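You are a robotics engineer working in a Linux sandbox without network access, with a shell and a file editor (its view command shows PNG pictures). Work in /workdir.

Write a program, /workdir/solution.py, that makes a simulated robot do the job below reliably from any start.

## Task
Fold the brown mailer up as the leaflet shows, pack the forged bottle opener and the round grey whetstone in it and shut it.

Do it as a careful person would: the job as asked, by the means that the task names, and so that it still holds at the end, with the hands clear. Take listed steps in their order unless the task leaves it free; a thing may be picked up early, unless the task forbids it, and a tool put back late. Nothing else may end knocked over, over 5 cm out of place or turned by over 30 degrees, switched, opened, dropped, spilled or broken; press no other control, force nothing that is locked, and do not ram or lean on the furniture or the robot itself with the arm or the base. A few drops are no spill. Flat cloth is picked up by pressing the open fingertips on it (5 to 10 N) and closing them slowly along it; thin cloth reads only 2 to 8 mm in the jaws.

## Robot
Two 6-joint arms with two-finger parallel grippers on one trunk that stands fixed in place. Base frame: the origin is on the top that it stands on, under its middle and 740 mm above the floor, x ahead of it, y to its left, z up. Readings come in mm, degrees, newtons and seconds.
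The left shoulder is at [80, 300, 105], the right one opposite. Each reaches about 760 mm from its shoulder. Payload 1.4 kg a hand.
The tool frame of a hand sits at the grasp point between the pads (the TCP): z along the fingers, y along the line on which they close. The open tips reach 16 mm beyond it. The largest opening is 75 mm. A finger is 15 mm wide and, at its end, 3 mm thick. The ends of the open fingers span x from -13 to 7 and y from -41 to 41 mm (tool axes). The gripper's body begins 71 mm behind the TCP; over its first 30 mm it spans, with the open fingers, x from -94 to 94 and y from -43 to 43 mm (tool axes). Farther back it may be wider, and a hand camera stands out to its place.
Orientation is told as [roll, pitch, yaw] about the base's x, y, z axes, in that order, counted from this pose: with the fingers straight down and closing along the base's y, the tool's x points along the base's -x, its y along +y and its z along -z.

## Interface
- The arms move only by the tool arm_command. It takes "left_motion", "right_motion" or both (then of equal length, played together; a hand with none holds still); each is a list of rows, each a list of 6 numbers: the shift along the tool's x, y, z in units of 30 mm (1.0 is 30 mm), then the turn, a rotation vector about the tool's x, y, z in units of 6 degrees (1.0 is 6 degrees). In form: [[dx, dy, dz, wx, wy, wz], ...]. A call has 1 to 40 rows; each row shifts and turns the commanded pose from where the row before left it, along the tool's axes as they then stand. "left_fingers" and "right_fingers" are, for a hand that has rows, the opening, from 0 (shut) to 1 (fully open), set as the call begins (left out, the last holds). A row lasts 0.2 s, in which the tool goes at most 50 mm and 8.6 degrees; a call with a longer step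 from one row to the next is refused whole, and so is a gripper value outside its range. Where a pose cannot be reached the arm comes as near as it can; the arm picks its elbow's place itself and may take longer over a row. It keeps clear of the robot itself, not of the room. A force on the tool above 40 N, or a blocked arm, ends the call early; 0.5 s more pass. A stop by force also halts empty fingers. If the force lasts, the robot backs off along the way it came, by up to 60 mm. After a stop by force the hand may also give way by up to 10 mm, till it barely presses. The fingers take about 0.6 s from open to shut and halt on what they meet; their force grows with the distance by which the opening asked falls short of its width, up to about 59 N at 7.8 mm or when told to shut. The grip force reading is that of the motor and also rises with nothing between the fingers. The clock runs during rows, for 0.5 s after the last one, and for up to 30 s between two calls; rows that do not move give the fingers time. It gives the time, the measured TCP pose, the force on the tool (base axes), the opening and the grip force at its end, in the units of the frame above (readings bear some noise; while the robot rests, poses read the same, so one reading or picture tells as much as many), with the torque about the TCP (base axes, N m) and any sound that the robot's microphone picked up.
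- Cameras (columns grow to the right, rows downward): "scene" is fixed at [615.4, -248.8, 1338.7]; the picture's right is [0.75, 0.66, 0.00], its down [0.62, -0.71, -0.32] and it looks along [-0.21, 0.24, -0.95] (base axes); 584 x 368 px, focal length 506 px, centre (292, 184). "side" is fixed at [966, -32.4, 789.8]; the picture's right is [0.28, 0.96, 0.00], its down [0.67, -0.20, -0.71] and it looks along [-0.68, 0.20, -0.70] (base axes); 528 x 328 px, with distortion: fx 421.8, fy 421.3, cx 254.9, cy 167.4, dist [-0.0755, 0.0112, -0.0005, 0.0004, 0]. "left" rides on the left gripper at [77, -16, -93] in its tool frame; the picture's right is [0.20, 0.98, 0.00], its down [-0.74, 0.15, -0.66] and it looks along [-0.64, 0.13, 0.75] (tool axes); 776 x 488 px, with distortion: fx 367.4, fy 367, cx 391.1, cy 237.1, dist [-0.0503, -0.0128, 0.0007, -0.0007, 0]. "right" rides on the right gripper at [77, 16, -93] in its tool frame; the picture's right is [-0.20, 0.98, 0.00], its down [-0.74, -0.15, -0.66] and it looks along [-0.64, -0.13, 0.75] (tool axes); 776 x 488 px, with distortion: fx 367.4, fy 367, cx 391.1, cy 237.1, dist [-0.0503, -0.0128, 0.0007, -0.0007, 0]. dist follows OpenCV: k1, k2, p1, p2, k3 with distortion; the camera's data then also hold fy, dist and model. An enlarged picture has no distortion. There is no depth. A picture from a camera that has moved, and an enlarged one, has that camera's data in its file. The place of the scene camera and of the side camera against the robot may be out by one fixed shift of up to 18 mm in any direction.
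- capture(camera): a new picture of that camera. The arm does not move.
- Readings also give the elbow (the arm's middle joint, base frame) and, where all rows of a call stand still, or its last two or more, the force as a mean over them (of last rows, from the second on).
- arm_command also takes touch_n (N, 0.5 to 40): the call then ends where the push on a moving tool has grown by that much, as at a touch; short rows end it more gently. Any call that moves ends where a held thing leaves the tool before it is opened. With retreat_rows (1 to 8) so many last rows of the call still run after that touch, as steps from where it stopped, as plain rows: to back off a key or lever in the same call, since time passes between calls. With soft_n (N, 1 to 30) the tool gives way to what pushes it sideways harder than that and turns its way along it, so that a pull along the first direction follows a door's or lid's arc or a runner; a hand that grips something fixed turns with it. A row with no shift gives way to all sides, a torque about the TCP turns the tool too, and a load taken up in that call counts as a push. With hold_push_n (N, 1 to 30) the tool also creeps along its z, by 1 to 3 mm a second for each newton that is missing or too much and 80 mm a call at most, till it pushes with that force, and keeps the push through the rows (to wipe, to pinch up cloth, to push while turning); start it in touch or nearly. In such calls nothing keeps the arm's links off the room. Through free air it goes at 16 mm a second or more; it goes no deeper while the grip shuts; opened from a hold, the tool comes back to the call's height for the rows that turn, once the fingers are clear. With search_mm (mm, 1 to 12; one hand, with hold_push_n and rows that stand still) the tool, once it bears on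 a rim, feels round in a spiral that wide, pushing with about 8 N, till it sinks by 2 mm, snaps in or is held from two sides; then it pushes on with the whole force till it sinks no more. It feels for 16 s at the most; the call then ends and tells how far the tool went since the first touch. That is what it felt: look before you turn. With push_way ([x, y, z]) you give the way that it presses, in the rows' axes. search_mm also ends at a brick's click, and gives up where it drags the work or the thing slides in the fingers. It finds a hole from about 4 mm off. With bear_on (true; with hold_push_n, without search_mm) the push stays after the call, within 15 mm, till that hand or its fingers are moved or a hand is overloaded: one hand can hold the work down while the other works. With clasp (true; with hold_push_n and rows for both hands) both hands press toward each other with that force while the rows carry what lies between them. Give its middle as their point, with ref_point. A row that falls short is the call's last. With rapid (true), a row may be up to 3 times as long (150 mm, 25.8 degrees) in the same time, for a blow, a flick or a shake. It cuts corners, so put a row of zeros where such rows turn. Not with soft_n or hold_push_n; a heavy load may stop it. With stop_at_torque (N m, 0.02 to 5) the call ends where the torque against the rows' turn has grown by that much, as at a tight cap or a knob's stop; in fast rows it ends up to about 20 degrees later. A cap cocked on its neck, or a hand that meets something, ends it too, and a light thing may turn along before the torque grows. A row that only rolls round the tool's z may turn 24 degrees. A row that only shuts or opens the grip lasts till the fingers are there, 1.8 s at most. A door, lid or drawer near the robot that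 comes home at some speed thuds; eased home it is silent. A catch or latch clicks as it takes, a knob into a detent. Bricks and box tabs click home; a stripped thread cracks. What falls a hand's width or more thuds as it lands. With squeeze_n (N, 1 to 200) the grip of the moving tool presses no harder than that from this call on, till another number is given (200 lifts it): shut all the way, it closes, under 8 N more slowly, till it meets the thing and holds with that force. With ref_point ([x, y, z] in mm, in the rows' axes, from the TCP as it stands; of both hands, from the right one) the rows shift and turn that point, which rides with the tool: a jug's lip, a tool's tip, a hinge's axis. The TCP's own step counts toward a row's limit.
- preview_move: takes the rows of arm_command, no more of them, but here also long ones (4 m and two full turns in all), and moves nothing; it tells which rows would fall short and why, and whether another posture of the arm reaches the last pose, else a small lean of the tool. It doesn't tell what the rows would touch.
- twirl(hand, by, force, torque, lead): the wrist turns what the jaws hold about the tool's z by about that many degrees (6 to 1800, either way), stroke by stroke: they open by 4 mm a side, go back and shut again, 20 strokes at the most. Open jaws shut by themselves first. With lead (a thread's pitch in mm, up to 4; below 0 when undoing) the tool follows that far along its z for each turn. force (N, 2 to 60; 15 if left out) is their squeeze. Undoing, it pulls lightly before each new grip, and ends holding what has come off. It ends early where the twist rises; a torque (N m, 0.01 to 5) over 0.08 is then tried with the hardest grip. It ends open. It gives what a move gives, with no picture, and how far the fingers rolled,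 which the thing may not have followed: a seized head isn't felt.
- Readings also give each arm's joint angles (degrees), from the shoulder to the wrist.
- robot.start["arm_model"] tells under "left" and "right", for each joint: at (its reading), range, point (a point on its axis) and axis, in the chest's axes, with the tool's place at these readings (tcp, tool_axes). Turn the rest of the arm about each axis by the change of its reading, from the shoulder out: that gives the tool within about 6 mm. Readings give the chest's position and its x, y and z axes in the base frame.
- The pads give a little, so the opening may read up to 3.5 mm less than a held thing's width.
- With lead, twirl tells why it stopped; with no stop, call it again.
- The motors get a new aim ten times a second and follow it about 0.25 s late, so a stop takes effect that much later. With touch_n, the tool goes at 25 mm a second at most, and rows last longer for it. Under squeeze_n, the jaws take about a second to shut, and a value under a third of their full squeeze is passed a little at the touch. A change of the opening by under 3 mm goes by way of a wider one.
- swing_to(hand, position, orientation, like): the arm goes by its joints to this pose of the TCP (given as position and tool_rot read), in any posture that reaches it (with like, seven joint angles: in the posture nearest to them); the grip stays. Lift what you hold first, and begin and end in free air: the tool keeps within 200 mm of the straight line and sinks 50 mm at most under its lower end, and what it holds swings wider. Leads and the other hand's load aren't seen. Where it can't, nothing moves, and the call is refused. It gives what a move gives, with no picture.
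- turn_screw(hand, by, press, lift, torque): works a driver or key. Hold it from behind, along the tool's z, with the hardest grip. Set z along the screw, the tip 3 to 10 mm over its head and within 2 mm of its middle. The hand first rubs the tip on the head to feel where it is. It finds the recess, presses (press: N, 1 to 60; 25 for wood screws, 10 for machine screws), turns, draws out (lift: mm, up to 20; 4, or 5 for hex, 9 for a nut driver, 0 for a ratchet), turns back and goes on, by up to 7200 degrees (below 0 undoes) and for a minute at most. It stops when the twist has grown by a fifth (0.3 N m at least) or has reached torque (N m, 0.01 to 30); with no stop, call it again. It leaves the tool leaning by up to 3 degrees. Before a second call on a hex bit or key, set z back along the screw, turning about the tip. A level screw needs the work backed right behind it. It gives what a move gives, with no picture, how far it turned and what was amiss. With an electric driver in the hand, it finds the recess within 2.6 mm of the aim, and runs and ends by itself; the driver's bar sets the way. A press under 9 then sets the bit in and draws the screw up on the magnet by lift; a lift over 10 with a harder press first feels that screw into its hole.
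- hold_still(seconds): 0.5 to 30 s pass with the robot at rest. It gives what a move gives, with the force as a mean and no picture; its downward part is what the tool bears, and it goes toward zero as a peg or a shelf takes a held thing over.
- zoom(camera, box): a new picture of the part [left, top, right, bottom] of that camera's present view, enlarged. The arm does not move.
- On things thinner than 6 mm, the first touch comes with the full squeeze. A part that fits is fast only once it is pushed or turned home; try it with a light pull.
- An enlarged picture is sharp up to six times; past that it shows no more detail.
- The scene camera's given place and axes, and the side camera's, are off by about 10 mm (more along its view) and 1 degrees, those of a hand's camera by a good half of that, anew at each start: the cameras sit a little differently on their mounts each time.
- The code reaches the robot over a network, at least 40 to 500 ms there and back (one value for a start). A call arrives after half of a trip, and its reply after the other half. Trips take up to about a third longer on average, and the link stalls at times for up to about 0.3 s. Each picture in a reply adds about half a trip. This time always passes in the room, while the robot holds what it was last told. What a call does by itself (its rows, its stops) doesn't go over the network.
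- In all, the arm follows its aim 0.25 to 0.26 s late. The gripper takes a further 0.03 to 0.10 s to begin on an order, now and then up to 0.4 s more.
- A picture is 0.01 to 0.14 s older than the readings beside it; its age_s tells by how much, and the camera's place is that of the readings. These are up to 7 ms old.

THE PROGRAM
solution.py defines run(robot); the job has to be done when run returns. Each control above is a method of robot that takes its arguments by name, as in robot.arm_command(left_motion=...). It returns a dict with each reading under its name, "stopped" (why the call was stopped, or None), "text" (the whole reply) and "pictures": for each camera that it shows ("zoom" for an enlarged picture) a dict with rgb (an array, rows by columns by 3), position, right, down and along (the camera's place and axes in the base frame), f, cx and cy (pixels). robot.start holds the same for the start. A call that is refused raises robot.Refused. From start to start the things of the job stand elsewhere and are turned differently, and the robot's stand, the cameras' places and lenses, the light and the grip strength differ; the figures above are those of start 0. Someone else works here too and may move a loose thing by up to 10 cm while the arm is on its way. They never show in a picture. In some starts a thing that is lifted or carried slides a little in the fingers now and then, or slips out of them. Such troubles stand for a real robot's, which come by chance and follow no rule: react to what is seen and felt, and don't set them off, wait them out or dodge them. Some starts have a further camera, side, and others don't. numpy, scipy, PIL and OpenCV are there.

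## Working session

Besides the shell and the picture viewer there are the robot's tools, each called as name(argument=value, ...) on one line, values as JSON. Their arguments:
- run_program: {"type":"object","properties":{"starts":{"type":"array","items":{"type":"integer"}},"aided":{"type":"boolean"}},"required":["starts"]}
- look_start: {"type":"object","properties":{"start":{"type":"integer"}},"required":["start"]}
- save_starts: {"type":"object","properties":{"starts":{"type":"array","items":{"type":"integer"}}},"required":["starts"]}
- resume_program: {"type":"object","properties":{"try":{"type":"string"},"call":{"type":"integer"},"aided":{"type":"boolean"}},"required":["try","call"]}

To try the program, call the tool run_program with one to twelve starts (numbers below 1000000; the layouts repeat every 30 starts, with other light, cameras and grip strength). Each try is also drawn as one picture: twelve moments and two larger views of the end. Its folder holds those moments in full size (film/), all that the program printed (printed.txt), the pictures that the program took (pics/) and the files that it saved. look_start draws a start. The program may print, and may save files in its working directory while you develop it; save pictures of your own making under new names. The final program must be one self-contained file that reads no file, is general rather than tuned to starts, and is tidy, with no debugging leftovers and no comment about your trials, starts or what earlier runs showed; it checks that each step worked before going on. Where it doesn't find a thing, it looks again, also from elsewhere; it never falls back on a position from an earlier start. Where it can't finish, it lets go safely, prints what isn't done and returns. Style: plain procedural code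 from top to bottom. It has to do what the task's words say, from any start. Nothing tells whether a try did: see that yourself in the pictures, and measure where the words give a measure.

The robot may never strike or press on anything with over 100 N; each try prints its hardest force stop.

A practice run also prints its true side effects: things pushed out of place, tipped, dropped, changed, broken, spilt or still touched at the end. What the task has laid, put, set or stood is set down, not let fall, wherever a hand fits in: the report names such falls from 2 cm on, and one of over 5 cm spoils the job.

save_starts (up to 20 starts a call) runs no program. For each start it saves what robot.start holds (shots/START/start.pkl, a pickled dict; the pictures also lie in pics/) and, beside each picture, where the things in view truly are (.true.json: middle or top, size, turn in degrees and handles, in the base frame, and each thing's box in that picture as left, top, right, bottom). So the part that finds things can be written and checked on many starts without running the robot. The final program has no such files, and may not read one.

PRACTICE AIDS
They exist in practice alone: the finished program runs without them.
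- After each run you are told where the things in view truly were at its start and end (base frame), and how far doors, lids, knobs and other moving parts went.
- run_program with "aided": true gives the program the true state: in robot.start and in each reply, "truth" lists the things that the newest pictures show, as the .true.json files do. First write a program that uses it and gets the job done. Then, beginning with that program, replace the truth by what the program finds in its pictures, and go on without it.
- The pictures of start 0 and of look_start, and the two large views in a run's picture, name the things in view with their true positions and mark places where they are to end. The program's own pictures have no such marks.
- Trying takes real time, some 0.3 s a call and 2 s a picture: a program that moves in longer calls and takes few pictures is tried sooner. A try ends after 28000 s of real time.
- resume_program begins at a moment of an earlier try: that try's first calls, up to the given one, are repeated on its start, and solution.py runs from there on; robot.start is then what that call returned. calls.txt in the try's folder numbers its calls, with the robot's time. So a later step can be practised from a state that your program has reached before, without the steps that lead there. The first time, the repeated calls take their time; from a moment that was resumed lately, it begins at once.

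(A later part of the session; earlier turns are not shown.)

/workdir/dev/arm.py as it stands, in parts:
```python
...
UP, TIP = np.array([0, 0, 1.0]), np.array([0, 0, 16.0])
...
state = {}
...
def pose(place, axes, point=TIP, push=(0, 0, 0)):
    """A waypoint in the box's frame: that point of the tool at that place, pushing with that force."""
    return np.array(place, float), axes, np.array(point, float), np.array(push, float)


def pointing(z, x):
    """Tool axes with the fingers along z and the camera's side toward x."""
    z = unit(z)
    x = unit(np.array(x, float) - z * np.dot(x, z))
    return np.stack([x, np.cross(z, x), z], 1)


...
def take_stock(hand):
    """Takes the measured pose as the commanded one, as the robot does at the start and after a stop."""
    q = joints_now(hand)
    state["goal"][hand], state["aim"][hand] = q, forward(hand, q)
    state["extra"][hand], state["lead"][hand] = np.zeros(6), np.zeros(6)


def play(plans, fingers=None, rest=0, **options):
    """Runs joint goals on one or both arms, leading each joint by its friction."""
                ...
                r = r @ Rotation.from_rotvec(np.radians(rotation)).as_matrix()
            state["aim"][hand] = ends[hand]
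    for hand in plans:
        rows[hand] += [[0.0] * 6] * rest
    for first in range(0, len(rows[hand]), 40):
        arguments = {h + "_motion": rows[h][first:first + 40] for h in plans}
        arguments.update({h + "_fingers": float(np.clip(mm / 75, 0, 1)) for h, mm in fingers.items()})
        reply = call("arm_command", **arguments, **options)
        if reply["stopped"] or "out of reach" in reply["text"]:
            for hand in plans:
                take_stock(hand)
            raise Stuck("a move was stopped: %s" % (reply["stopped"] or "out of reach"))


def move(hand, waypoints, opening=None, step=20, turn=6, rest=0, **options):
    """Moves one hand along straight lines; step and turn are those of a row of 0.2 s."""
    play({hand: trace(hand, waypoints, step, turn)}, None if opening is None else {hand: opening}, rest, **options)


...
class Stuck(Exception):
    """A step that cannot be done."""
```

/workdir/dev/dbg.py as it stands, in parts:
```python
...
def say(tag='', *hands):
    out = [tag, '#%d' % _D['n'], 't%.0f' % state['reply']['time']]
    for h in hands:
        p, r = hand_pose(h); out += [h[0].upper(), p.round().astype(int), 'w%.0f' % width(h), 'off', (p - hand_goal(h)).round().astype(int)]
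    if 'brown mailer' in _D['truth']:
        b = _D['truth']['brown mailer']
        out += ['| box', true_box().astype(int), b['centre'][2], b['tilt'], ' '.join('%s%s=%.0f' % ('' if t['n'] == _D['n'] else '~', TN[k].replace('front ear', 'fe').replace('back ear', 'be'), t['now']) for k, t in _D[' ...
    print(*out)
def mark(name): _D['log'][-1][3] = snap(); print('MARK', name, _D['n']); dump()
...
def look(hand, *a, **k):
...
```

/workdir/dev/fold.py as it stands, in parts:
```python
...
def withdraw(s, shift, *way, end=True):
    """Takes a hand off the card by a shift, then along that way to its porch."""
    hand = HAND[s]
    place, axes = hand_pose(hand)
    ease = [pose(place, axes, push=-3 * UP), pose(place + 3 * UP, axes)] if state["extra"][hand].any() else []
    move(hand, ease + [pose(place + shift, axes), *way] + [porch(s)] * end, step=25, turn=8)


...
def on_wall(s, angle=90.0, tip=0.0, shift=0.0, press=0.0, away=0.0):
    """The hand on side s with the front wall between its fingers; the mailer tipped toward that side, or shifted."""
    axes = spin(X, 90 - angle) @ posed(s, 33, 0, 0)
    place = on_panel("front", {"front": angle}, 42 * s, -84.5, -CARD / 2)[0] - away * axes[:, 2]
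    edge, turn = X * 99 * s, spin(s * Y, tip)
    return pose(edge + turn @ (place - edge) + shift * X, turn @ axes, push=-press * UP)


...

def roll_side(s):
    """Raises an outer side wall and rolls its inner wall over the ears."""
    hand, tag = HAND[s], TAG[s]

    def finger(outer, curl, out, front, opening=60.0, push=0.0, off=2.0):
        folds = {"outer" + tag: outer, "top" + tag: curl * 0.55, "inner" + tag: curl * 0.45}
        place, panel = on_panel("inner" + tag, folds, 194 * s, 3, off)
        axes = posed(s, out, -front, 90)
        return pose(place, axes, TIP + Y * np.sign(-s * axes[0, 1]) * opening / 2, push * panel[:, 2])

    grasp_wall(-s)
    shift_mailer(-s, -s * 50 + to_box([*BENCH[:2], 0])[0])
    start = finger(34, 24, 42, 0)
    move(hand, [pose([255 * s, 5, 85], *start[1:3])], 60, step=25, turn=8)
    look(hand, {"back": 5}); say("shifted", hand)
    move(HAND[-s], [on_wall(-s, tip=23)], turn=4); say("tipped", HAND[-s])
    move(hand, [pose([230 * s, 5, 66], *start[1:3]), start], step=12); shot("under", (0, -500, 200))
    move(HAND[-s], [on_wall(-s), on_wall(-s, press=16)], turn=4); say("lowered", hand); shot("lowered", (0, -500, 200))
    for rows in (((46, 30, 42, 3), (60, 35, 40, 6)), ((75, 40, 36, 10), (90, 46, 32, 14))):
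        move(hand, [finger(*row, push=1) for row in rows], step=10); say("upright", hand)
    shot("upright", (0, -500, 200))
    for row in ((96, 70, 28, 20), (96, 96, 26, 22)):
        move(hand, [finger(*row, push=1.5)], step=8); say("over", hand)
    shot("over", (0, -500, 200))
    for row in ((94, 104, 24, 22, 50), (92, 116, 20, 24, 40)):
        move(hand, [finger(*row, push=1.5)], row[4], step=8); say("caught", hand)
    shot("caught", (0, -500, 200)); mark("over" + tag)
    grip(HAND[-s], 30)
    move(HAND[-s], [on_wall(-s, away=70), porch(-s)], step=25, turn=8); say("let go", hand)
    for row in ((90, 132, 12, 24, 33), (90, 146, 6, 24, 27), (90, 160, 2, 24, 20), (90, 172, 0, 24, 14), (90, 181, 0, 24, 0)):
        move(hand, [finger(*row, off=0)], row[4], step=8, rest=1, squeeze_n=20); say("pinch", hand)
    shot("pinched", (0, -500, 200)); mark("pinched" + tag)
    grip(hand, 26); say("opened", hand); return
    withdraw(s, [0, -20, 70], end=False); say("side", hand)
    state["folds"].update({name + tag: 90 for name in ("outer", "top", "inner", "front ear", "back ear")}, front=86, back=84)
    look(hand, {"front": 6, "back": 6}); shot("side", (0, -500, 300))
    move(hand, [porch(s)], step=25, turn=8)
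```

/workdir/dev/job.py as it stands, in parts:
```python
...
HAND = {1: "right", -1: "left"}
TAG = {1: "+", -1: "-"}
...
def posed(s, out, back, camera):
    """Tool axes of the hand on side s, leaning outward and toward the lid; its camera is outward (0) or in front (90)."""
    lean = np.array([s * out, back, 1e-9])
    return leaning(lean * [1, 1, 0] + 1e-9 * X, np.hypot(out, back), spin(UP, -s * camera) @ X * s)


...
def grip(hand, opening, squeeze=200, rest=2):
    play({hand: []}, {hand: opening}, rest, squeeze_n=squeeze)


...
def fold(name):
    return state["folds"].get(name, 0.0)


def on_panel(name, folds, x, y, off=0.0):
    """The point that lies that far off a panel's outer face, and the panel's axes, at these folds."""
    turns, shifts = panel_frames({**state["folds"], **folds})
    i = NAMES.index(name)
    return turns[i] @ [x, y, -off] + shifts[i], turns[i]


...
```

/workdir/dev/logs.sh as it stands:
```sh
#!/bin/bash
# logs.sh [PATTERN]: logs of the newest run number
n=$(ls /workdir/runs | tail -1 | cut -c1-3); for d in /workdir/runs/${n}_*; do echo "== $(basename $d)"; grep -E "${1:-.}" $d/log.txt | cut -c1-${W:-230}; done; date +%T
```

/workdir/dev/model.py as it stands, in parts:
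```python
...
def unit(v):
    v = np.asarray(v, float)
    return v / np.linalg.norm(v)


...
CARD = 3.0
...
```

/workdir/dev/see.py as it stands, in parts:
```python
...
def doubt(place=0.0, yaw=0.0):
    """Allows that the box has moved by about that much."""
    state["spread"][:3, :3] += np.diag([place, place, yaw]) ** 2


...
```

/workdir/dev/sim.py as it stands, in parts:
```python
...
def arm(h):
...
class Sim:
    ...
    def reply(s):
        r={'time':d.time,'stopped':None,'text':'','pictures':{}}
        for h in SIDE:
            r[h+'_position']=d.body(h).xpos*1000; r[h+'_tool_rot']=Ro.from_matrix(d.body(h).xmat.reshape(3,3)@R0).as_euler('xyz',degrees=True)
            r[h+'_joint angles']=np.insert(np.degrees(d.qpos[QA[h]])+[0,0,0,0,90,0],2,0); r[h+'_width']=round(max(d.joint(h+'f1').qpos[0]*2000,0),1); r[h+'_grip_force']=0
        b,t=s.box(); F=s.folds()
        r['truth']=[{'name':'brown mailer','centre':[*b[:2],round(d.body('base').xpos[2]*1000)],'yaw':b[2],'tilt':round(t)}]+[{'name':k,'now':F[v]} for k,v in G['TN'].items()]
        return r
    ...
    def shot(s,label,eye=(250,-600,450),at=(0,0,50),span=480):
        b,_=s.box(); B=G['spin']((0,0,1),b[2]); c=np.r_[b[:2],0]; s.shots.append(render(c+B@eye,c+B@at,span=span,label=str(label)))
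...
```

View /workdir/runs/038_start26/film.png

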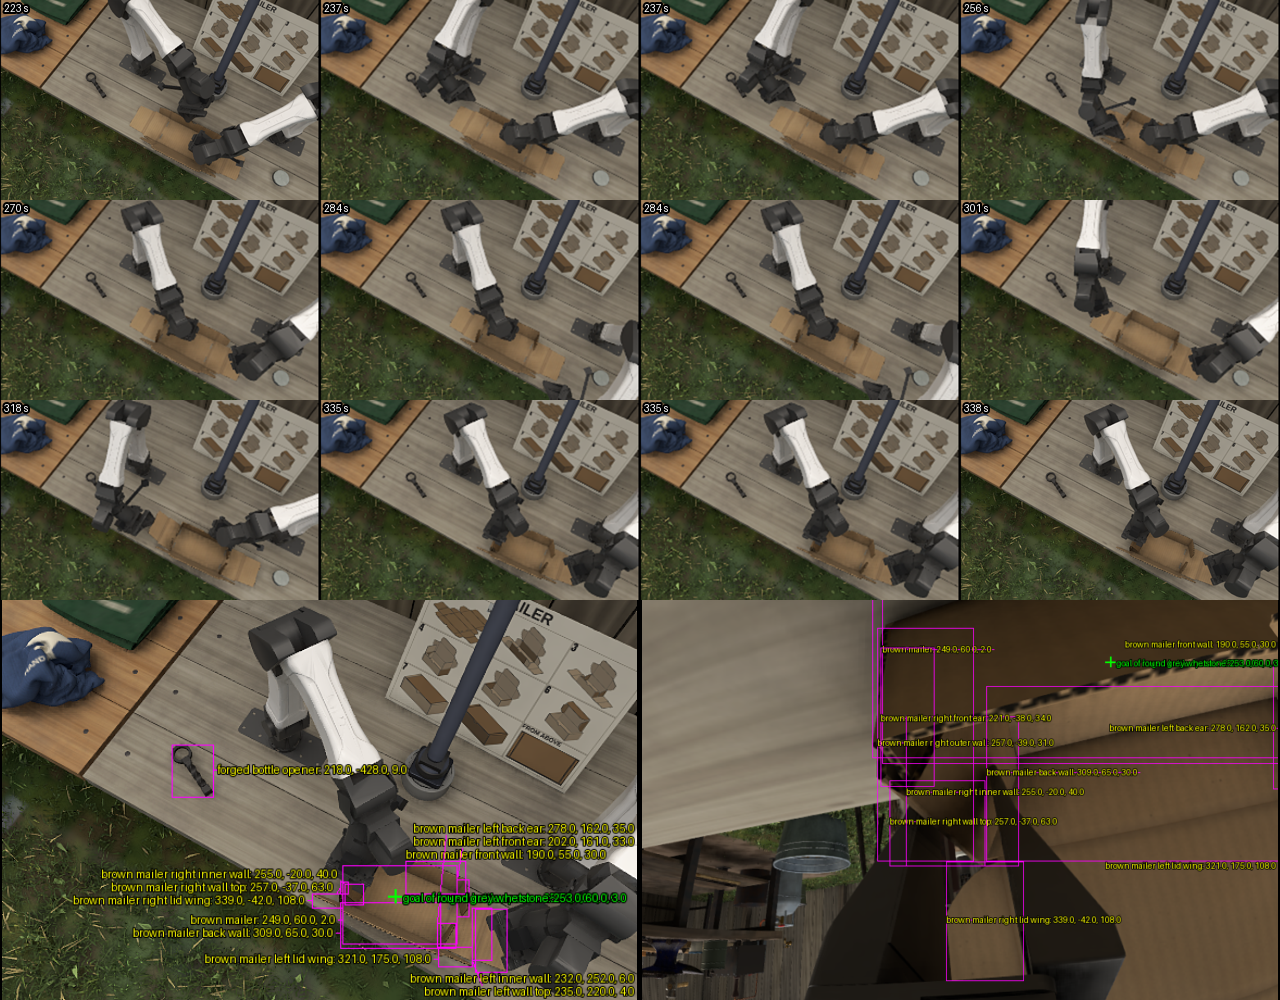

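```bash
cd /workdir; cat > dev/e21.py <<'E'
def on_ear(s, angle, ear, away=0.0, press=0.0):
    name = "back ear" + TAG[s]
    place, panel = on_panel(name, {"back": angle, name: ear}, 125 * s, 76, -CARD / 2)
    axes = panel @ on_panel(name, {"back": 90, name: 90}, 0, 0)[1].T @ posed(s, 0, -26, 90)
    return pose(place - away * axes[:, 2], axes, push=-press * UP)
def pinch(s, y=-6, z=28, lean=26, down=0):
    return pose([95 * s, y, z], posed(s, 0, -lean, 90), push=-down * UP)
def trial():
    s = 1
    state['folds'].update({'outer+': 89, 'top+': 50, 'inner+': 102, 'front': 78, 'front ear-': 63, 'front ear+': 89, 'back ear+': 89})
    doubt(6, 4)
    look('left', {'front ear-': 8, 'back': 3, 'back ear-': 3}); say('looked', 'right')
    move('left', [on_ear(-1, fold('back'), fold('back ear-'), 65)], 30)
    look('left', {'back': 3, 'back ear-': 3})
    move('left', [on_ear(-1, fold('back'), fold('back ear-'))], step=10)
    grip('left', 0); say('ear', 'left', 'right')
    move('right', [pinch(1, -4, 36)], 28, step=5); say('moved', 'right')
    move('left', [on_ear(-1, 91, 80, 0, 3)], step=5); say('upright', 'left', 'right'); mark('upright')
    for w, q in ((20, 20), (14, 20), (0, 20), (0, 200)):
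        move('right', [pinch(1, -4, 32)], w, rest=2, squeeze_n=q); say('pinch', 'right')
    move('right', [pinch(1, -4, 32, down=12)], 0, rest=2); say('down', 'right')
    grip('right', 20); say('open', 'right')
E
python3 dev/build.py e21 038_start26:192
```

```text
038_start26 call 192 arm_command
```

resume_program(try="038_start26", call=192, aided=true)

```text
start 26: the program ran to its end; ended at 349 s after 9 calls; force stops 0; side effects: post box left back ear is still touched; post box right side is still touched; post box right inner is still touched; post box left dust is still touched; picture: runs/039_start26/film.png
truly, at the start (base frame, mm): brown mailer middle [181.0, 28.0, 2.0], turned 66.0 degrees; forged bottle opener middle [218.0, -428.0, 9.0], turned -115.0 degrees; brown mailer inside top [177.0, 30.0, 3.0], turned 66.0 degrees; round grey whetstone middle [204.0, 360.0, 9.0], turned 132.0 degrees; brown mailer right inner wall middle [260.0, 204.0, 2.0], turned to 0.0 degrees (shut 90.0, open 0.0); brown mailer right wall top middle [247.0, 175.0, 2.0], turned to 0.0 degrees (shut 90.0, open 0.0); brown mailer right front ear middle [302.0, 103.0, 2.0], turned to -0.0 degrees (shut 90.0, open 0.0); brown mailer right outer wall middle [233.0, 145.0, 2.0], turned to -0.0 degrees (shut 90.0, open 0.0); brown mailer right back ear middle [155.0, 169.0, 2.0], turned to 0.0 degrees (shut 90.0, open 0.0); brown mailer front wall middle [255.0, -5.0, 2.0], turned to -0.0 degrees (shut 90.0, open 0.0); brown mailer right lid wing middle [77.0, 194.0, 2.0], turned to 0.0 degrees (shut 90.0, open 0.0); brown mailer left front ear middle [206.0, -112.0, 2.0], turned to -0.0 degrees (shut 90.0, open 0.0); brown mailer left inner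 wall middle [101.0, -148.0, 2.0], turned to 0.0 degrees (shut 90.0, open 0.0); brown mailer back wall middle [106.0, 62.0, 2.0], turned to -0.0 degrees (shut 90.0, open 0.0); brown mailer left wall top middle [115.0, -118.0, 2.0], turned to 0.0 degrees (shut 90.0, open 0.0); brown mailer left outer wall middle [128.0, -89.0, 2.0], turned to -0.0 degrees (shut 90.0, open 0.0)
truly, at the end (base frame, mm): brown mailer middle [251.0, 54.0, 2.0], turned -87.0 degrees; forged bottle opener middle [218.0, -428.0, 9.0], turned -115.0 degrees; brown mailer inside top [255.0, 54.0, 3.0], turned -87.0 degrees; round grey whetstone middle [204.0, 360.0, 9.0], turned 132.0 degrees; brown mailer right inner wall middle [256.0, -32.0, 36.0], turned to 107.5 degrees (shut 90.0, open 0.0); brown mailer right wall top middle [257.0, -42.0, 62.0], turned to 57.7 degrees (shut 90.0, open 0.0); brown mailer right outer wall middle [257.0, -45.0, 31.0], turned to 89.4 degrees (shut 90.0, open 0.0); brown mailer left back ear middle [277.0, 154.0, 31.0], turned to 81.9 degrees (shut 90.0, open 0.0); brown mailer right front ear middle [221.0, -43.0, 34.0], turned to 89.3 degrees (shut 90.0, open 0.0); brown mailer right back ear middle [288.0, -39.0, 31.0], turned to 89.4 degrees (shut 90.0, open 0.0); brown mailer left front ear middle [207.0, 157.0, 33.0], turned to 63.0 degrees (shut 90.0, open 0.0); brown mailer left outer wall middle [243.0, 182.0, 3.0], turned to 2.1 degrees (shut 90.0, open 0.0); brown mailer left lid wing middle [314.0, 166.0, 110.0], turned to -7.3 degrees (shut 90.0, open 0.0); brown mailer left wall top middle [241.0, 214.0, 4.0], turned to 0.9 degrees (shut 90.0, open 0.0); brown mailer front wall middle [193.0, 50.0, 30.0], turned to 78.7 degrees (shut 90.0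, open 0.0); brown mailer right lid wing middle [324.0, -51.0, 111.0], turned to 0.2 degrees (shut 90.0, open 0.0)
truly, parts that move: brown mailer right inner wall turns from 90 (shut) to 0 (open) degrees: 0 at the start, 0 to 109.5 on the way, 107.5 at the end; brown mailer right wall top turns from 90 (shut) to 0 (open) degrees: 0 at the start, 0 to 68.3 on the way, 57.7 at the end; brown mailer right front ear turns from 90 (shut) to 0 (open) degrees: -0 at the start, -0 to 90.1 on the way, 89.3 at the end; brown mailer right outer wall turns from 90 (shut) to 0 (open) degrees: -0 at the start, -0 to 90.5 on the way, 89.4 at the end; brown mailer right back ear turns from 90 (shut) to 0 (open) degrees: 0 at the start, 0 to 99.7 on the way, 89.4 at the end; brown mailer front wall turns from 90 (shut) to 0 (open) degrees: -0 at the start, -0 to 90.9 on the way, 78.7 at the end; brown mailer right lid wing turns from 90 (shut) to 0 (open) degrees: 0 at the start, 0 to 0.2 on the way, 0.2 at the end; brown mailer left front ear turns from 90 (shut) to 0 (open) degrees: -0 at the start, -0 to 78.9 on the way, 63 at the end
```

```bash
cd /workdir; W=250 dev/logs.sh
```

```text
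== 039_start26
   look left 193 good 292 0.62 chg [ 0.2 -1.8 -1.4  5.3  8.3  5.3] box [240.4  54.8 -87.1] dq [ 1.1 -0.9  1.2 -0.6 -0.3  0.3] front ear-=66(2) back=74(0) back ear-=79(1)
looked #193 t338 R [81  8 38] w26 off [-11   5   9] | box [249  60 -85] 2.0 0 fe-=63 front=78 inner+=102 top+=50 ~outer-=3 ~be-=78 fe+=89 outer+=89 top-=1 be+=89 inner-=1 back=74
   look left 195 good 151 0.51 chg [-0.6  0.2 -0.5 -0.7  3.3 -3.5] box [240.1  54.8 -87.2] dq [ 0.9 -0.2  1.3 -1.2 -0.2 -0.3] back=74(1) back ear-=79(1)
ear #197 t343 L [-94  42  40] w2 off [ 7 11  8] R [83 10 36] w26 off [-8  6  7] | box [251  55 -87] 6.0 5 fe-=63 front=78 inner+=103 top+=50 outer-=2 be-=81 fe+=89 outer+=89 be+=89 ~inner-=1 back=75 wing-=-7
moved #198 t345 R [81  2 41] w28 off [-14   6   5] | box [249  55 -88] 6.0 5 fe-=63 front=78 inner+=100 top+=49 outer-=2 be-=82 fe+=89 outer+=89 be+=89 ~inner-=1 back=75 wing-=-7
upright #199 t346 L [-93  30  35] w2 off [ 7  7 10] R [83  1 40] w28 off [-12   5   4] | box [251  54 -86] 2.0 0 fe-=63 front=78 inner+=95 top+=50 outer-=2 be-=82 fe+=89 outer+=88 be+=89 ~inner-=1 ~back=75 wing-=-7
MARK upright 199
pinch #200 t348 R [87  0 36] w20 off [-8  4  4] | box [251  54 -86] 2.0 0 fe-=63 front=78 inner+=103 top+=59 outer-=2 be-=82 fe+=89 outer+=89 be+=89 ~inner-=1 ~back=75 wing-=-7
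   REMARK 201 ['stopped in row 3 (right hand): the held thing left the tool; the commanded pose is now the measured one']
ne 1134, in trial
    move('right', [pinch(1, -4, 32)], w, rest=2, squeeze_n=q); say('pinch', 'right')
    ~~~~^^^^^^^^^^^^^^^^^^^^^^^^^^^^^^^^^^^^^^^^^^^^^^^^^^^^^
  File "solution.py", line 435, in move
    play({hand: trace(hand, waypoints, step, turn)}, None if opening is None else {hand: opening}, rest, **options)
    ~~~~^^^^^^^^^^^^^^^^^^^^^^^^^^^^^^^^^^^^^^^^^^^^^^^^^^^^^^^^^^^^^^^^^^^^^^^^^^^^^^^^^^^^^^^^^^^^^^^^^^^^^^^^^^^
  File "solution.py", line 430, in play
    raise Stuck("a move was stopped: %s" % (reply["stopped"] or "out of reach"))
<run_path>.Stuck: a move was stopped: stopped in row 3 (right hand): the held thing left the tool; the commanded pose is now the measured one
19:07:09
```

```bash
cd /workdir; python3 - <<'E'
s=open('dev/arm.py').read()
s=s.replace('''        if reply["stopped"] or "out of reach" in reply["text"]:
            for hand in plans:
                take_stock(hand)
            raise Stuck("a move was stopped: %s" % (reply["stopped"] or "out of reach"))
''','''        if reply["stopped"] or "out of reach" in reply["text"]:
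            for hand in plans:
                take_stock(hand)
            if "left the tool" not in (reply["stopped"] or ""):
                raise Stuck("a move was stopped: %s" % (reply["stopped"] or "out of reach"))
            done = min(min(range(len(plan)), key=lambda i: np.abs(plan[i][0] - state["goal"][hand]).max(), default=0)
                       for hand, plan in plans.items())
            return play({hand: plan[done:] for hand, plan in plans.items()}, fingers, rest, **options)
''')
open('dev/arm.py','w').write(s)
s=open('dev/fold.py').read()
s=s.replace('''def roll_side(s):''','''def press_ears(s):
    """Presses both ears on side s down with the two fingertips, which holds the front and back walls upright."""
    hand, ears = HAND[s], {"front ear" + TAG[s]: -1, "back ear" + TAG[s]: 1}

    def astride(walls, up=0.0, force=0.0):
        front, back = (on_panel(name, walls, 132.2 * s, 99.4 * sy, -CARD / 2)[0] for name, sy in ears.items())
        across = unit(back - front)
        axes = pointing(np.cross(across, np.cross(posed(s, 14, 0, 0)[:, 2], across)), s * np.cross(across, UP))
        return pose((front + back) / 2 + up * UP, axes, push=-force * UP), np.linalg.norm(back - front) - 3

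    loose = {"front": 4, "back": 3, **dict.fromkeys(ears, 8)}
    for up in (50, 14):
        waypoint, opening = astride({}, up)
        move(hand, [waypoint], opening)
        doubt(2, 1)
        look(hand, loose)
    waypoint, opening = astride({})
    move(hand, [astride({}, 5)[0], waypoint, astride({}, 0, 5)[0]], opening, step=5); say("landed", hand)
    for t in (0.5, 1):
        waypoint, opening = astride({wall: fold(wall) + t * (93 - fold(wall)) for wall in ("front", "back")}, 0, 7)
        move(hand, [waypoint], opening, step=3, squeeze_n=8); say("pressed", hand)
    state["folds"].update(front=90, back=90)


def roll_side(s):''')
a=s.index('    for row in ((96, 70, 28, 20)'); b=s.index('    withdraw(s, [0, -20, 70], end=False)')
s=s[:a]+'''    for row in ((94, 70, 28, 20), (94, 96, 26, 24)):
        move(hand, [finger(*row, push=1.5)], step=8); say("over", hand)
    move(hand, [finger(92, 100, 24, 26, 52, 1.5)], 52, step=8); say("caught", hand)
    shot("caught", (200, -500, 200)); mark("over" + tag)
    grip(HAND[-s], 16)
    move(HAND[-s], [on_wall(-s, 80), on_wall(-s, 80, away=60)], step=15); say("let go", hand)
    state["folds"].update({"front": 78, "outer" + tag: 90, "top" + tag: 65, "inner" + tag: 35, "front ear" + tag: 90, "back ear" + tag: 95})
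    press_ears(-s); shot("pressed", (-300, -500, 200)); mark("pressed" + tag)
    for row in ((90, 116, 20, 26, 41), (90, 132, 14, 26, 34), (90, 146, 8, 26, 27), (90, 160, 4, 26, 20), (90, 172, 2, 26, 14), (90, 181, 0, 26, 0)):
        move(hand, [finger(*row, off=0)], row[4], step=8, rest=1, squeeze_n=20); say("pinch", hand)
    shot("pinched", (200, -500, 200)); mark("pinched" + tag)
    grip(hand, 0); say("hard", hand)
    grip(hand, 26); say("opened", hand); return
'''+s[b:]
s=s.replace('''194 * s, 3, off)''','''194 * s, -5, off)''').replace("pose([255 * s, 5, 85]","pose([255 * s, -5, 85]").replace("pose([230 * s, 5, 66]","pose([230 * s, -5, 66]")
open('dev/fold.py','w').write(s)
E
python3 dev/build.py e20; python3 dev/sim.py 245 4 -90 front=82 back=84 front_ear=80 back_ear=80 | cut -c1-200
```

```text
holding #6 t12 L [-41 -50  34] w3 off [1 2 0] | box [247   3 -89] 1 0 front=89 back=76 fe+=78 be+=78 fe-=78 be-=78
shifted #9 t16 R [278  -3  65] w60 off [0 0 0] | box [245  53 -90] 1 0 ~front=90 ~back=75 ~lid=-1 ~fe+=77 ~be+=77 ~fe-=77 ~be-=77
tipped #10 t19 L [-61 -50  53] w3 off [-1  3  0] | box [248  63 -90] 38 21 front=88 back=75 lid=-1 fe+=77 be+=77 outer-=22 fe-=78 be-=77
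lowered #12 t24 R [194  -5  41] w60 off [ 1  0 -1] | box [245  52 -90] 1 0 front=90 back=74 lid=-2 outer+=32 top+=16 inner+=13 fe+=85 be+=76 outer-=6 fe-=79 be-=76
upright #13 t26 R [153  -5  69] w60 off [ 0 -1 -1] | box [245  52 -90] 1 0 front=90 back=74 lid=-2 outer+=63 top+=17 inner+=13 fe+=88 be+=80 outer-=6 fe-=79 be-=76
upright #14 t28 R [104  -4  72] w60 off [ 2 -1 -2] | box [245  52 -90] 1 0 front=90 back=74 lid=-2 outer+=90 top+=28 inner+=19 fe+=90 be+=90 outer-=5 fe-=78 be-=76
over #15 t29 R [94 -4 59] w60 off [ 5 -1 -4] | box [245  53 -90] 1 0 front=90 back=74 lid=-2 outer+=90 top+=47 inner+=35 fe+=90 be+=92 outer-=5 fe-=78 be-=75
over #16 t31 R [92 -4 46] w60 off [ 6 -2 -4] | box [245  53 -90] 1 0 front=90 back=74 lid=-2 outer+=90 top+=60 inner+=48 fe+=90 be+=94 outer-=5 fe-=78 be-=75
caught #17 t32 R [90 -4 47] w52 off [ 5 -2 -4] | box [245  53 -90] 1 0 front=90 back=74 lid=-2 outer+=88 top+=62 inner+=50 fe+=90 be+=89 outer-=5 fe-=78 be-=75
MARK over+ 17
let go #19 t37 R [88 -4 48] w52 off [ 3 -2 -3] | box [241  59 -88] 1 0 front=81 back=73 lid=-2 outer+=82 top+=62 inner+=52 fe+=88 be+=87 outer-=3 fe-=66 be-=75
landed #24 t42 L [-109    2   55] w57 off [-1 -1  0] | box [241  59 -88] 1 0 front=80 back=74 lid=-3 outer+=82 top+=62 inner+=52 fe+=88 be+=87 outer-=2 fe-=66 be-=73
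pressed #25 t45 L [-113    0   50] w42 off [-5 -1 -1] | box [244  57 -86] 1 0 front=85 back=83 lid=-3 outer+=80 top+=63 inner+=51 fe+=88 be+=88 outer-=2 top-=-1 fe-=55 be-=67
   SIM HIT {'left wrist motor/tuck': 2.8}
pressed #26 t47 L [-112   -2   46] w28 off [-5 -2  0] | box [245  56 -86] 1 0 front=87 back=87 lid=-4 outer+=79 top+=63 inner+=52 fe+=89 be+=88 outer-=2 top-=-1 fe-=56 be-=67
MARK pressed+ 26
   SIM HIT {'left wrist motor/tuck': 2.1}
pinch #27 t50 R [88 -2 46] w41 off [4 1 1] | box [245  56 -86] 1 0 front=88 back=87 lid=-5 outer+=84 top+=63 inner+=57 fe+=89 be+=89 outer-=2 top-=-1 fe-=56 be-=67
   SIM HIT {'left wrist motor/tuck': 1.9}
pinch #28 t53 R [87 -2 43] w34 off [2 2 3] | box [245  56 -86] 1 0 front=88 back=87 lid=-5 outer+=90 top+=68 inner+=61 fe+=90 be+=90 outer-=1 top-=-1 fe-=55 be-=67
   SIM HIT {'left wrist motor/tuck': 1.7}
pinch #29 t55 R [90 -2 40] w27 off [3 3 4] | box [245  56 -86] 1 0 front=88 back=88 lid=-6 outer+=90 top+=74 inner+=69 fe+=90 be+=90 outer-=1 top-=-1 fe-=55 be-=67
   SIM HIT {'left wrist motor/tuck': 1.6}
pinch #30 t58 R [94 -2 37] w20 off [4 3 5] | box [245  56 -86] 1 0 front=88 back=88 lid=-6 tuck=-1 outer+=90 top+=80 inner+=78 fe+=90 be+=90 outer-=1 top-=-1 fe-=54 be-=67
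   SIM HIT {'left wrist motor/tuck': 1.3}
pinch #31 t61 R [96 -3 35] w14 off [3 2 5] | box [244  56 -86] 1 0 front=88 back=88 lid=-7 tuck=-1 outer+=90 top+=84 inner+=87 fe+=90 be+=90 outer-=1 top-=-1 inner-=-1 fe-=54 be-=67
   SIM click +
   SIM HIT {'left wrist motor/tuck': 1.2}
pinch #32 t63 R [98 -6 34] w9 off [ 7 -1  5] | box [242  57 -87] 1 0 front=88 back=88 lid=-7 tuck=-1 outer+=90 top+=90 inner+=90 fe+=90 be+=90 outer-=1 top-=-1 fe-=53 be-=67
MARK pinched+ 32
   SIM HIT {'left wrist motor/tuck': 1.7}
hard #33 t66 R [96 -8 34] w9 off [ 5 -3  4] | box [242  58 -88] 1 0 front=88 back=88 lid=-7 tuck=-1 outer+=90 top+=90 inner+=90 fe+=90 be+=90 outer-=1 top-=-1 fe-=53 be-=68
   SIM HIT {'left wrist motor/tuck': 1.6}
opened #34 t69 R [91 -5 28] w26 off [ 1  0 -1] | box [244  57 -87] 1 0 front=88 back=88 lid=-7 tuck=-1 outer+=90 top+=90 inner+=90 fe+=90 be+=90 outer-=1 top-=-1 fe-=52 be-=69
MARK side+ 34
 sim 69 s, real 9 s
```

View /workdir/tmp/s.png

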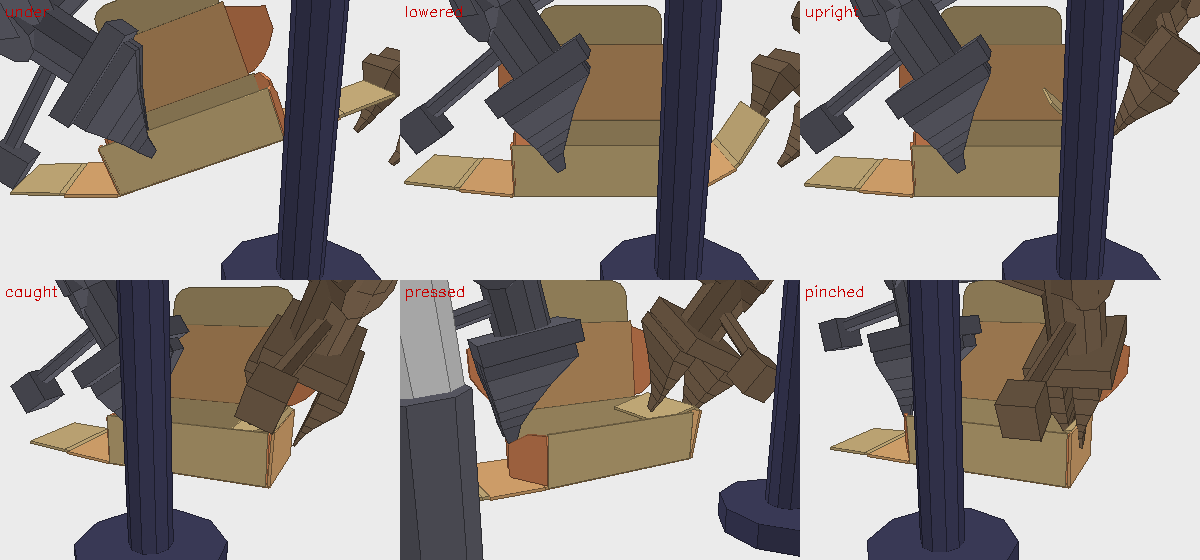

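```bash
cd /workdir; python3 - <<'E'
s=open('dev/fold.py').read()
s=s.replace('''astride({wall: fold(wall) + t * (93 - fold(wall)) for wall in ("front", "back")}, 0, 7)''','''astride({name: fold(name) + t * (92 - fold(name)) for name in loose}, 0, 7)''')
s=s.replace("posed(s, 14, 0, 0)[:, 2], across","posed(s, 22, 0, 0)[:, 2], across")
s=s.replace('''    grip(HAND[-s], 16)
    move(HAND[-s], [on_wall(-s, 80), on_wall''','''    grip(HAND[-s], 16); say("eased", hand)
    move(HAND[-s], [on_wall(-s, 80), on_wall''')
open('dev/fold.py','w').write(s)
E
python3 dev/build.py e20; ALL=1 python3 dev/sim.py 245 4 -90 front=82 back=84 front_ear=80 back_ear=80 | cut -c1-250 | sed -n '/^caught/,$p' | head -20
```

```text
caught #17 t32 R [90 -4 47] w52 off [ 5 -2 -4] | box [245  53 -90] 1 0 front=90 back=74 lid=-2 outer+=88 top+=62 inner+=50 fe+=90 be+=89 outer-=5 fe-=78 be-=75
MARK over+ 17
   SIM HIT {'left finger-1 0/front': 8.9, 'left finger-1 1/front': 7.9, 'left finger-1 2/front': 8.5, 'left finger-1 3/front': 7.4, 'left finger1 0/front': 7.3, 'left finger1 1/front': 7.8, 'left finger1 2/front': 7.9, 'left finger1 3/front': 7.3, 'r
eased #18 t35 R [88 -5 48] w52 off [ 3 -2 -3] | box [240  59 -88] 1 0 front=80 back=73 lid=-2 outer+=83 top+=63 inner+=51 fe+=88 be+=87 outer-=3 fe-=63 be-=75
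   SIM HIT {'left finger1 0/front': 1.4, 'left finger1 4/front ear-': 2.0, 'right finger1 0/inner+': 1.6, 'left finger-1 3/front': 0.9, 'left finger-1 0/front': 0.9}
let go #19 t37 R [88 -4 48] w52 off [ 3 -2 -3] | box [241  59 -88] 1 0 front=81 back=73 lid=-2 outer+=82 top+=62 inner+=52 fe+=88 be+=87 outer-=3 fe-=66 be-=75
   SIM HIT {'right finger1 0/inner+': 1.2}
   SIM HIT {'right finger1 0/inner+': 1.2}
   SIM HIT {'right finger1 0/inner+': 1.5, 'left finger-1 0/front ear-': 4.9, 'left finger1 0/back ear-': 3.6}
landed #24 t42 L [-109    1   55] w57 off [-2 -2  0] | box [241  59 -88] 1 0 front=80 back=74 lid=-3 outer+=82 top+=62 inner+=52 fe+=88 be+=87 outer-=2 fe-=66 be-=74
   SIM HIT {'left finger-1 0/front ear-': 6.8, 'left finger1 0/back ear-': 6.9, 'right finger1 0/inner+': 1.4}
pressed #25 t45 L [-111    1   49] w39 off [-10   0  -2] | box [245  55 -86] 1 0 front=87 back=82 lid=-3 outer+=79 top+=64 inner+=51 fe+=88 be+=87 outer-=2 top-=-1 fe-=61 be-=68
   SIM HIT {'left finger-1 0/front ear-': 7.7, 'left finger1 0/back ear-': 5.4, 'right finger1 0/inner+': 1.5, 'right finger-1 0/outer+': 0.6}
pressed #26 t48 L [-101    2   47] w24 off [-7  2  0] | box [249  49 -86] 1 0 front=89 back=84 lid=-3 outer+=76 top+=63 inner+=52 fe+=88 be+=87 outer-=1 top-=-1 fe-=71 be-=72
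MARK pressed+ 26
   SIM HIT {'left finger-1 0/front ear-': 6.7, 'left finger1 0/back ear-': 4.2, 'right finger-1 0/outer+': 3.9, 'right finger1 0/inner+': 1.5}
pinch #27 t50 R [92 -2 44] w41 off [ 8  2 -1] | box [249  48 -86] 1 0 front=89 back=85 lid=-3 outer+=90 top+=63 inner+=56 fe+=90 be+=90 outer-=1 top-=-1 fe-=72 be-=73
   SIM HIT {'left finger-1 0/front ear-': 6.9, 'left finger1 0/back ear-': 4.3, 'right finger-1 0/outer+': 4.1, 'right finger1 0/inner+': 2.1}
pinch #28 t53 R [94 -2 40] w34 off [9 2 0] | box [249  49 -86] 1 0 front=89 back=85 lid=-3 outer+=90 top+=70 inner+=62 fe+=90 be+=90 outer-=1 top-=-1 fe-=76 be-=75
   SIM HIT {'left finger-1 0/front ear-': 6.6, 'left finger1 0/back ear-': 4.9, 'right finger-1 0/outer+': 3.9, 'right finger1 0/inner+': 1.8}
```

```bash
cd /workdir; python3 - <<'E'
s=open('dev/fold.py').read()
s=s.replace('''astride({name: fold(name) + t * (92 - fold(name)) for name in loose}, 0, 7)''','''astride({name: fold(name) + t * (goal - fold(name)) for name, goal in zip(loose, (93, 93, 82, 82))}, 0, 7)''')
s=s.replace('''    grip(HAND[-s], 16); say("eased", hand)
    move(HAND[-s], [on_wall(-s, 80), on_wall(-s, 80, away=60)], step=15); say("let go", hand)
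''','''    move(HAND[-s], [on_wall(-s), on_wall(-s, 82)], rest=1)
    grip(HAND[-s], 20); say("eased", hand)
    move(HAND[-s], [on_wall(-s, 82, away=60)], step=15); say("let go", hand)
''')
open('dev/fold.py','w').write(s)
E
python3 dev/build.py e20; python3 dev/sim.py 245 4 -90 front=82 back=84 front_ear=80 back_ear=80 | cut -c1-200 | sed -n '/^caught/,$p' ; python3 dev/build.py e20 037_start26:ears
```

```text
caught #17 t32 R [90 -4 47] w52 off [ 5 -2 -4] | box [245  53 -90] 1 0 front=90 back=74 lid=-2 outer+=88 top+=62 inner+=50 fe+=90 be+=89 outer-=5 fe-=78 be-=75
MARK over+ 17
eased #19 t37 R [89 -5 48] w52 off [ 4 -2 -4] | box [244  55 -90] 1 0 front=81 back=73 lid=-2 outer+=84 top+=63 inner+=50 fe+=89 be+=88 outer-=4 fe-=77 be-=75
let go #20 t39 R [89 -4 48] w52 off [ 4 -2 -3] | box [244  55 -90] 1 0 front=80 back=73 lid=-2 outer+=84 top+=63 inner+=50 fe+=88 be+=88 outer-=4 fe-=77 be-=75
landed #25 t44 L [-106    2   55] w55 off [-2 -1  0] | box [245  55 -89] 1 0 front=80 back=73 lid=-2 outer+=83 top+=63 inner+=50 fe+=88 be+=87 outer-=3 top-=-1 fe-=75 be-=74
pressed #26 t46 L [-106    2   51] w38 off [-4  0 -1] | box [249  52 -88] 1 0 front=85 back=81 lid=-3 outer+=81 top+=64 inner+=50 fe+=88 be+=88 outer-=2 top-=-1 fe-=71 be-=72
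pressed #27 t49 L [-108    0   45] w24 off [-8  0 -2] | box [252  48 -86] 1 0 front=91 back=88 lid=-3 outer+=80 top+=63 inner+=50 fe+=89 be+=89 outer-=2 top-=-1 fe-=64 be-=67
MARK pressed+ 27
pinch #28 t52 R [90 -2 44] w41 off [ 6  1 -1] | box [253  48 -86] 1 0 front=92 back=88 lid=-2 outer+=89 top+=64 inner+=55 fe+=90 be+=90 outer-=2 top-=-1 fe-=63 be-=67
pinch #29 t54 R [92 -2 41] w34 off [7 2 1] | box [253  48 -86] 1 0 front=92 back=88 lid=-2 outer+=90 top+=71 inner+=61 fe+=90 be+=90 outer-=1 top-=-1 fe-=64 be-=68
pinch #30 t57 R [95 -2 38] w27 off [8 3 2] | box [252  48 -86] 1 0 front=91 back=88 lid=-2 outer+=90 top+=76 inner+=69 fe+=90 be+=90 outer-=1 top-=-1 fe-=65 be-=68
pinch #31 t60 R [98 -2 36] w20 off [8 3 3] | box [252  48 -86] 1 0 front=91 back=88 lid=-2 outer+=90 top+=81 inner+=78 fe+=90 be+=90 outer-=1 top-=-1 fe-=66 be-=69
pinch #32 t62 R [100  -5  34] w14 off [7 0 3] | box [251  49 -87] 1 0 front=88 back=92 lid=-1 outer+=90 top+=85 inner+=87 fe+=90 be+=90 outer-=1 top-=-1 fe-=71 be-=72
   SIM click +
pinch #33 t65 R [92 -3 33] w9 off [2 2 4] | box [257  58 -90] 1 0 front=82 back=83 lid=-1 outer+=90 top+=90 inner+=90 fe+=90 be+=90 top-=-1 fe-=83 be-=74
MARK pinched+ 33
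hard #34 t68 R [88 -3 33] w9 off [-2  2  3] | box [256  63 -89] 1 0 front=82 back=82 lid=-2 outer+=90 top+=90 inner+=90 fe+=90 be+=90 fe-=89 be-=74
opened #35 t70 R [91 -5 29] w26 off [ 1  0 -1] | box [256  62 -89] 1 0 front=82 back=82 lid=-2 outer+=90 top+=90 inner+=90 fe+=90 be+=90 fe-=89 be-=74
MARK side+ 35
 sim 70 s, real 10 s
037_start26 call 167 arm_command
```

resume_program(try="037_start26", call=167, aided=true)

```text
start 26: the program ran to its end; ended at 347 s after 35 calls; force stops 0; side effects: post box right inner is still touched; picture: runs/040_start26/film.png
truly, at the start (base frame, mm): brown mailer middle [181.0, 28.0, 2.0], turned 66.0 degrees; forged bottle opener middle [218.0, -428.0, 9.0], turned -115.0 degrees; brown mailer inside top [177.0, 30.0, 3.0], turned 66.0 degrees; round grey whetstone middle [204.0, 360.0, 9.0], turned 132.0 degrees; brown mailer right inner wall middle [260.0, 204.0, 2.0], turned to 0.0 degrees (shut 90.0, open 0.0); brown mailer right wall top middle [247.0, 175.0, 2.0], turned to 0.0 degrees (shut 90.0, open 0.0); brown mailer right front ear middle [302.0, 103.0, 2.0], turned to -0.0 degrees (shut 90.0, open 0.0); brown mailer right outer wall middle [233.0, 145.0, 2.0], turned to -0.0 degrees (shut 90.0, open 0.0); brown mailer right back ear middle [155.0, 169.0, 2.0], turned to 0.0 degrees (shut 90.0, open 0.0); brown mailer front wall middle [255.0, -5.0, 2.0], turned to -0.0 degrees (shut 90.0, open 0.0); brown mailer right lid wing middle [77.0, 194.0, 2.0], turned to 0.0 degrees (shut 90.0, open 0.0); brown mailer left front ear middle [206.0, -112.0, 2.0], turned to -0.0 degrees (shut 90.0, open 0.0); brown mailer left inner wall middle [101.0, -148.0, 2.0], turned to 0.0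 degrees (shut 90.0, open 0.0); brown mailer back wall middle [106.0, 62.0, 2.0], turned to -0.0 degrees (shut 90.0, open 0.0); brown mailer left wall top middle [115.0, -118.0, 2.0], turned to 0.0 degrees (shut 90.0, open 0.0); brown mailer left outer wall middle [128.0, -89.0, 2.0], turned to -0.0 degrees (shut 90.0, open 0.0)
truly, at the end (base frame, mm): brown mailer middle [247.0, 55.0, 2.0], turned -87.0 degrees; forged bottle opener middle [218.0, -428.0, 9.0], turned -115.0 degrees; brown mailer inside top [251.0, 56.0, 3.0], turned -87.0 degrees; round grey whetstone middle [204.0, 360.0, 9.0], turned 132.0 degrees; brown mailer right wall top middle [252.0, -40.0, 60.0], turned to 95.6 degrees (shut 90.0, open 0.0); brown mailer right inner wall middle [251.0, -24.0, 34.0], turned to 57.4 degrees (shut 90.0, open 0.0); brown mailer right outer wall middle [252.0, -43.0, 31.0], turned to 88.8 degrees (shut 90.0, open 0.0); brown mailer right front ear middle [220.0, -41.0, 31.0], turned to 89.3 degrees (shut 90.0, open 0.0); brown mailer left back ear middle [273.0, 158.0, 30.0], turned to 73.7 degrees (shut 90.0, open 0.0); brown mailer right back ear middle [282.0, -38.0, 30.0], turned to 89.4 degrees (shut 90.0, open 0.0); brown mailer left front ear middle [210.0, 154.0, 31.0], turned to 77.4 degrees (shut 90.0, open 0.0); brown mailer left outer wall middle [241.0, 183.0, 3.0], turned to 2.8 degrees (shut 90.0, open 0.0); brown mailer left wall top middle [239.0, 216.0, 5.0], turned to 1.1 degrees (shut 90.0, open 0.0); brown mailer left lid wing middle [296.0, 166.0, 112.0], turned to 0.3 degrees (shut 90.0, open 0.0); brown mailer left inner wall middle [237.0, 248.0, 7.0], turned to 1.1 degrees (shut 90.0, open 0.0); brown mailer right lid wing middle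 [307.0, -50.0, 112.0], turned to 0.2 degrees (shut 90.0, open 0.0)
truly, parts that move: brown mailer right inner wall turns from 90 (shut) to 0 (open) degrees: 0 at the start, 0 to 68.4 on the way, 57.4 at the end; brown mailer right wall top turns from 90 (shut) to 0 (open) degrees: 0 at the start, 0 to 98 on the way, 95.6 at the end; brown mailer right front ear turns from 90 (shut) to 0 (open) degrees: -0 at the start, -0 to 90.1 on the way, 89.3 at the end; brown mailer right outer wall turns from 90 (shut) to 0 (open) degrees: -0 at the start, -0 to 90.5 on the way, 88.8 at the end; brown mailer right back ear turns from 90 (shut) to 0 (open) degrees: 0 at the start, 0 to 99.8 on the way, 89.4 at the end; brown mailer front wall turns from 90 (shut) to 0 (open) degrees: -0 at the start, -0 to 90.8 on the way, 82.1 at the end; brown mailer right lid wing turns from 90 (shut) to 0 (open) degrees: 0 at the start, 0 to 0.2 on the way, 0.2 at the end; brown mailer left front ear turns from 90 (shut) to 0 (open) degrees: -0 at the start, -0 to 78.9 on the way, 77.4 at the end
```

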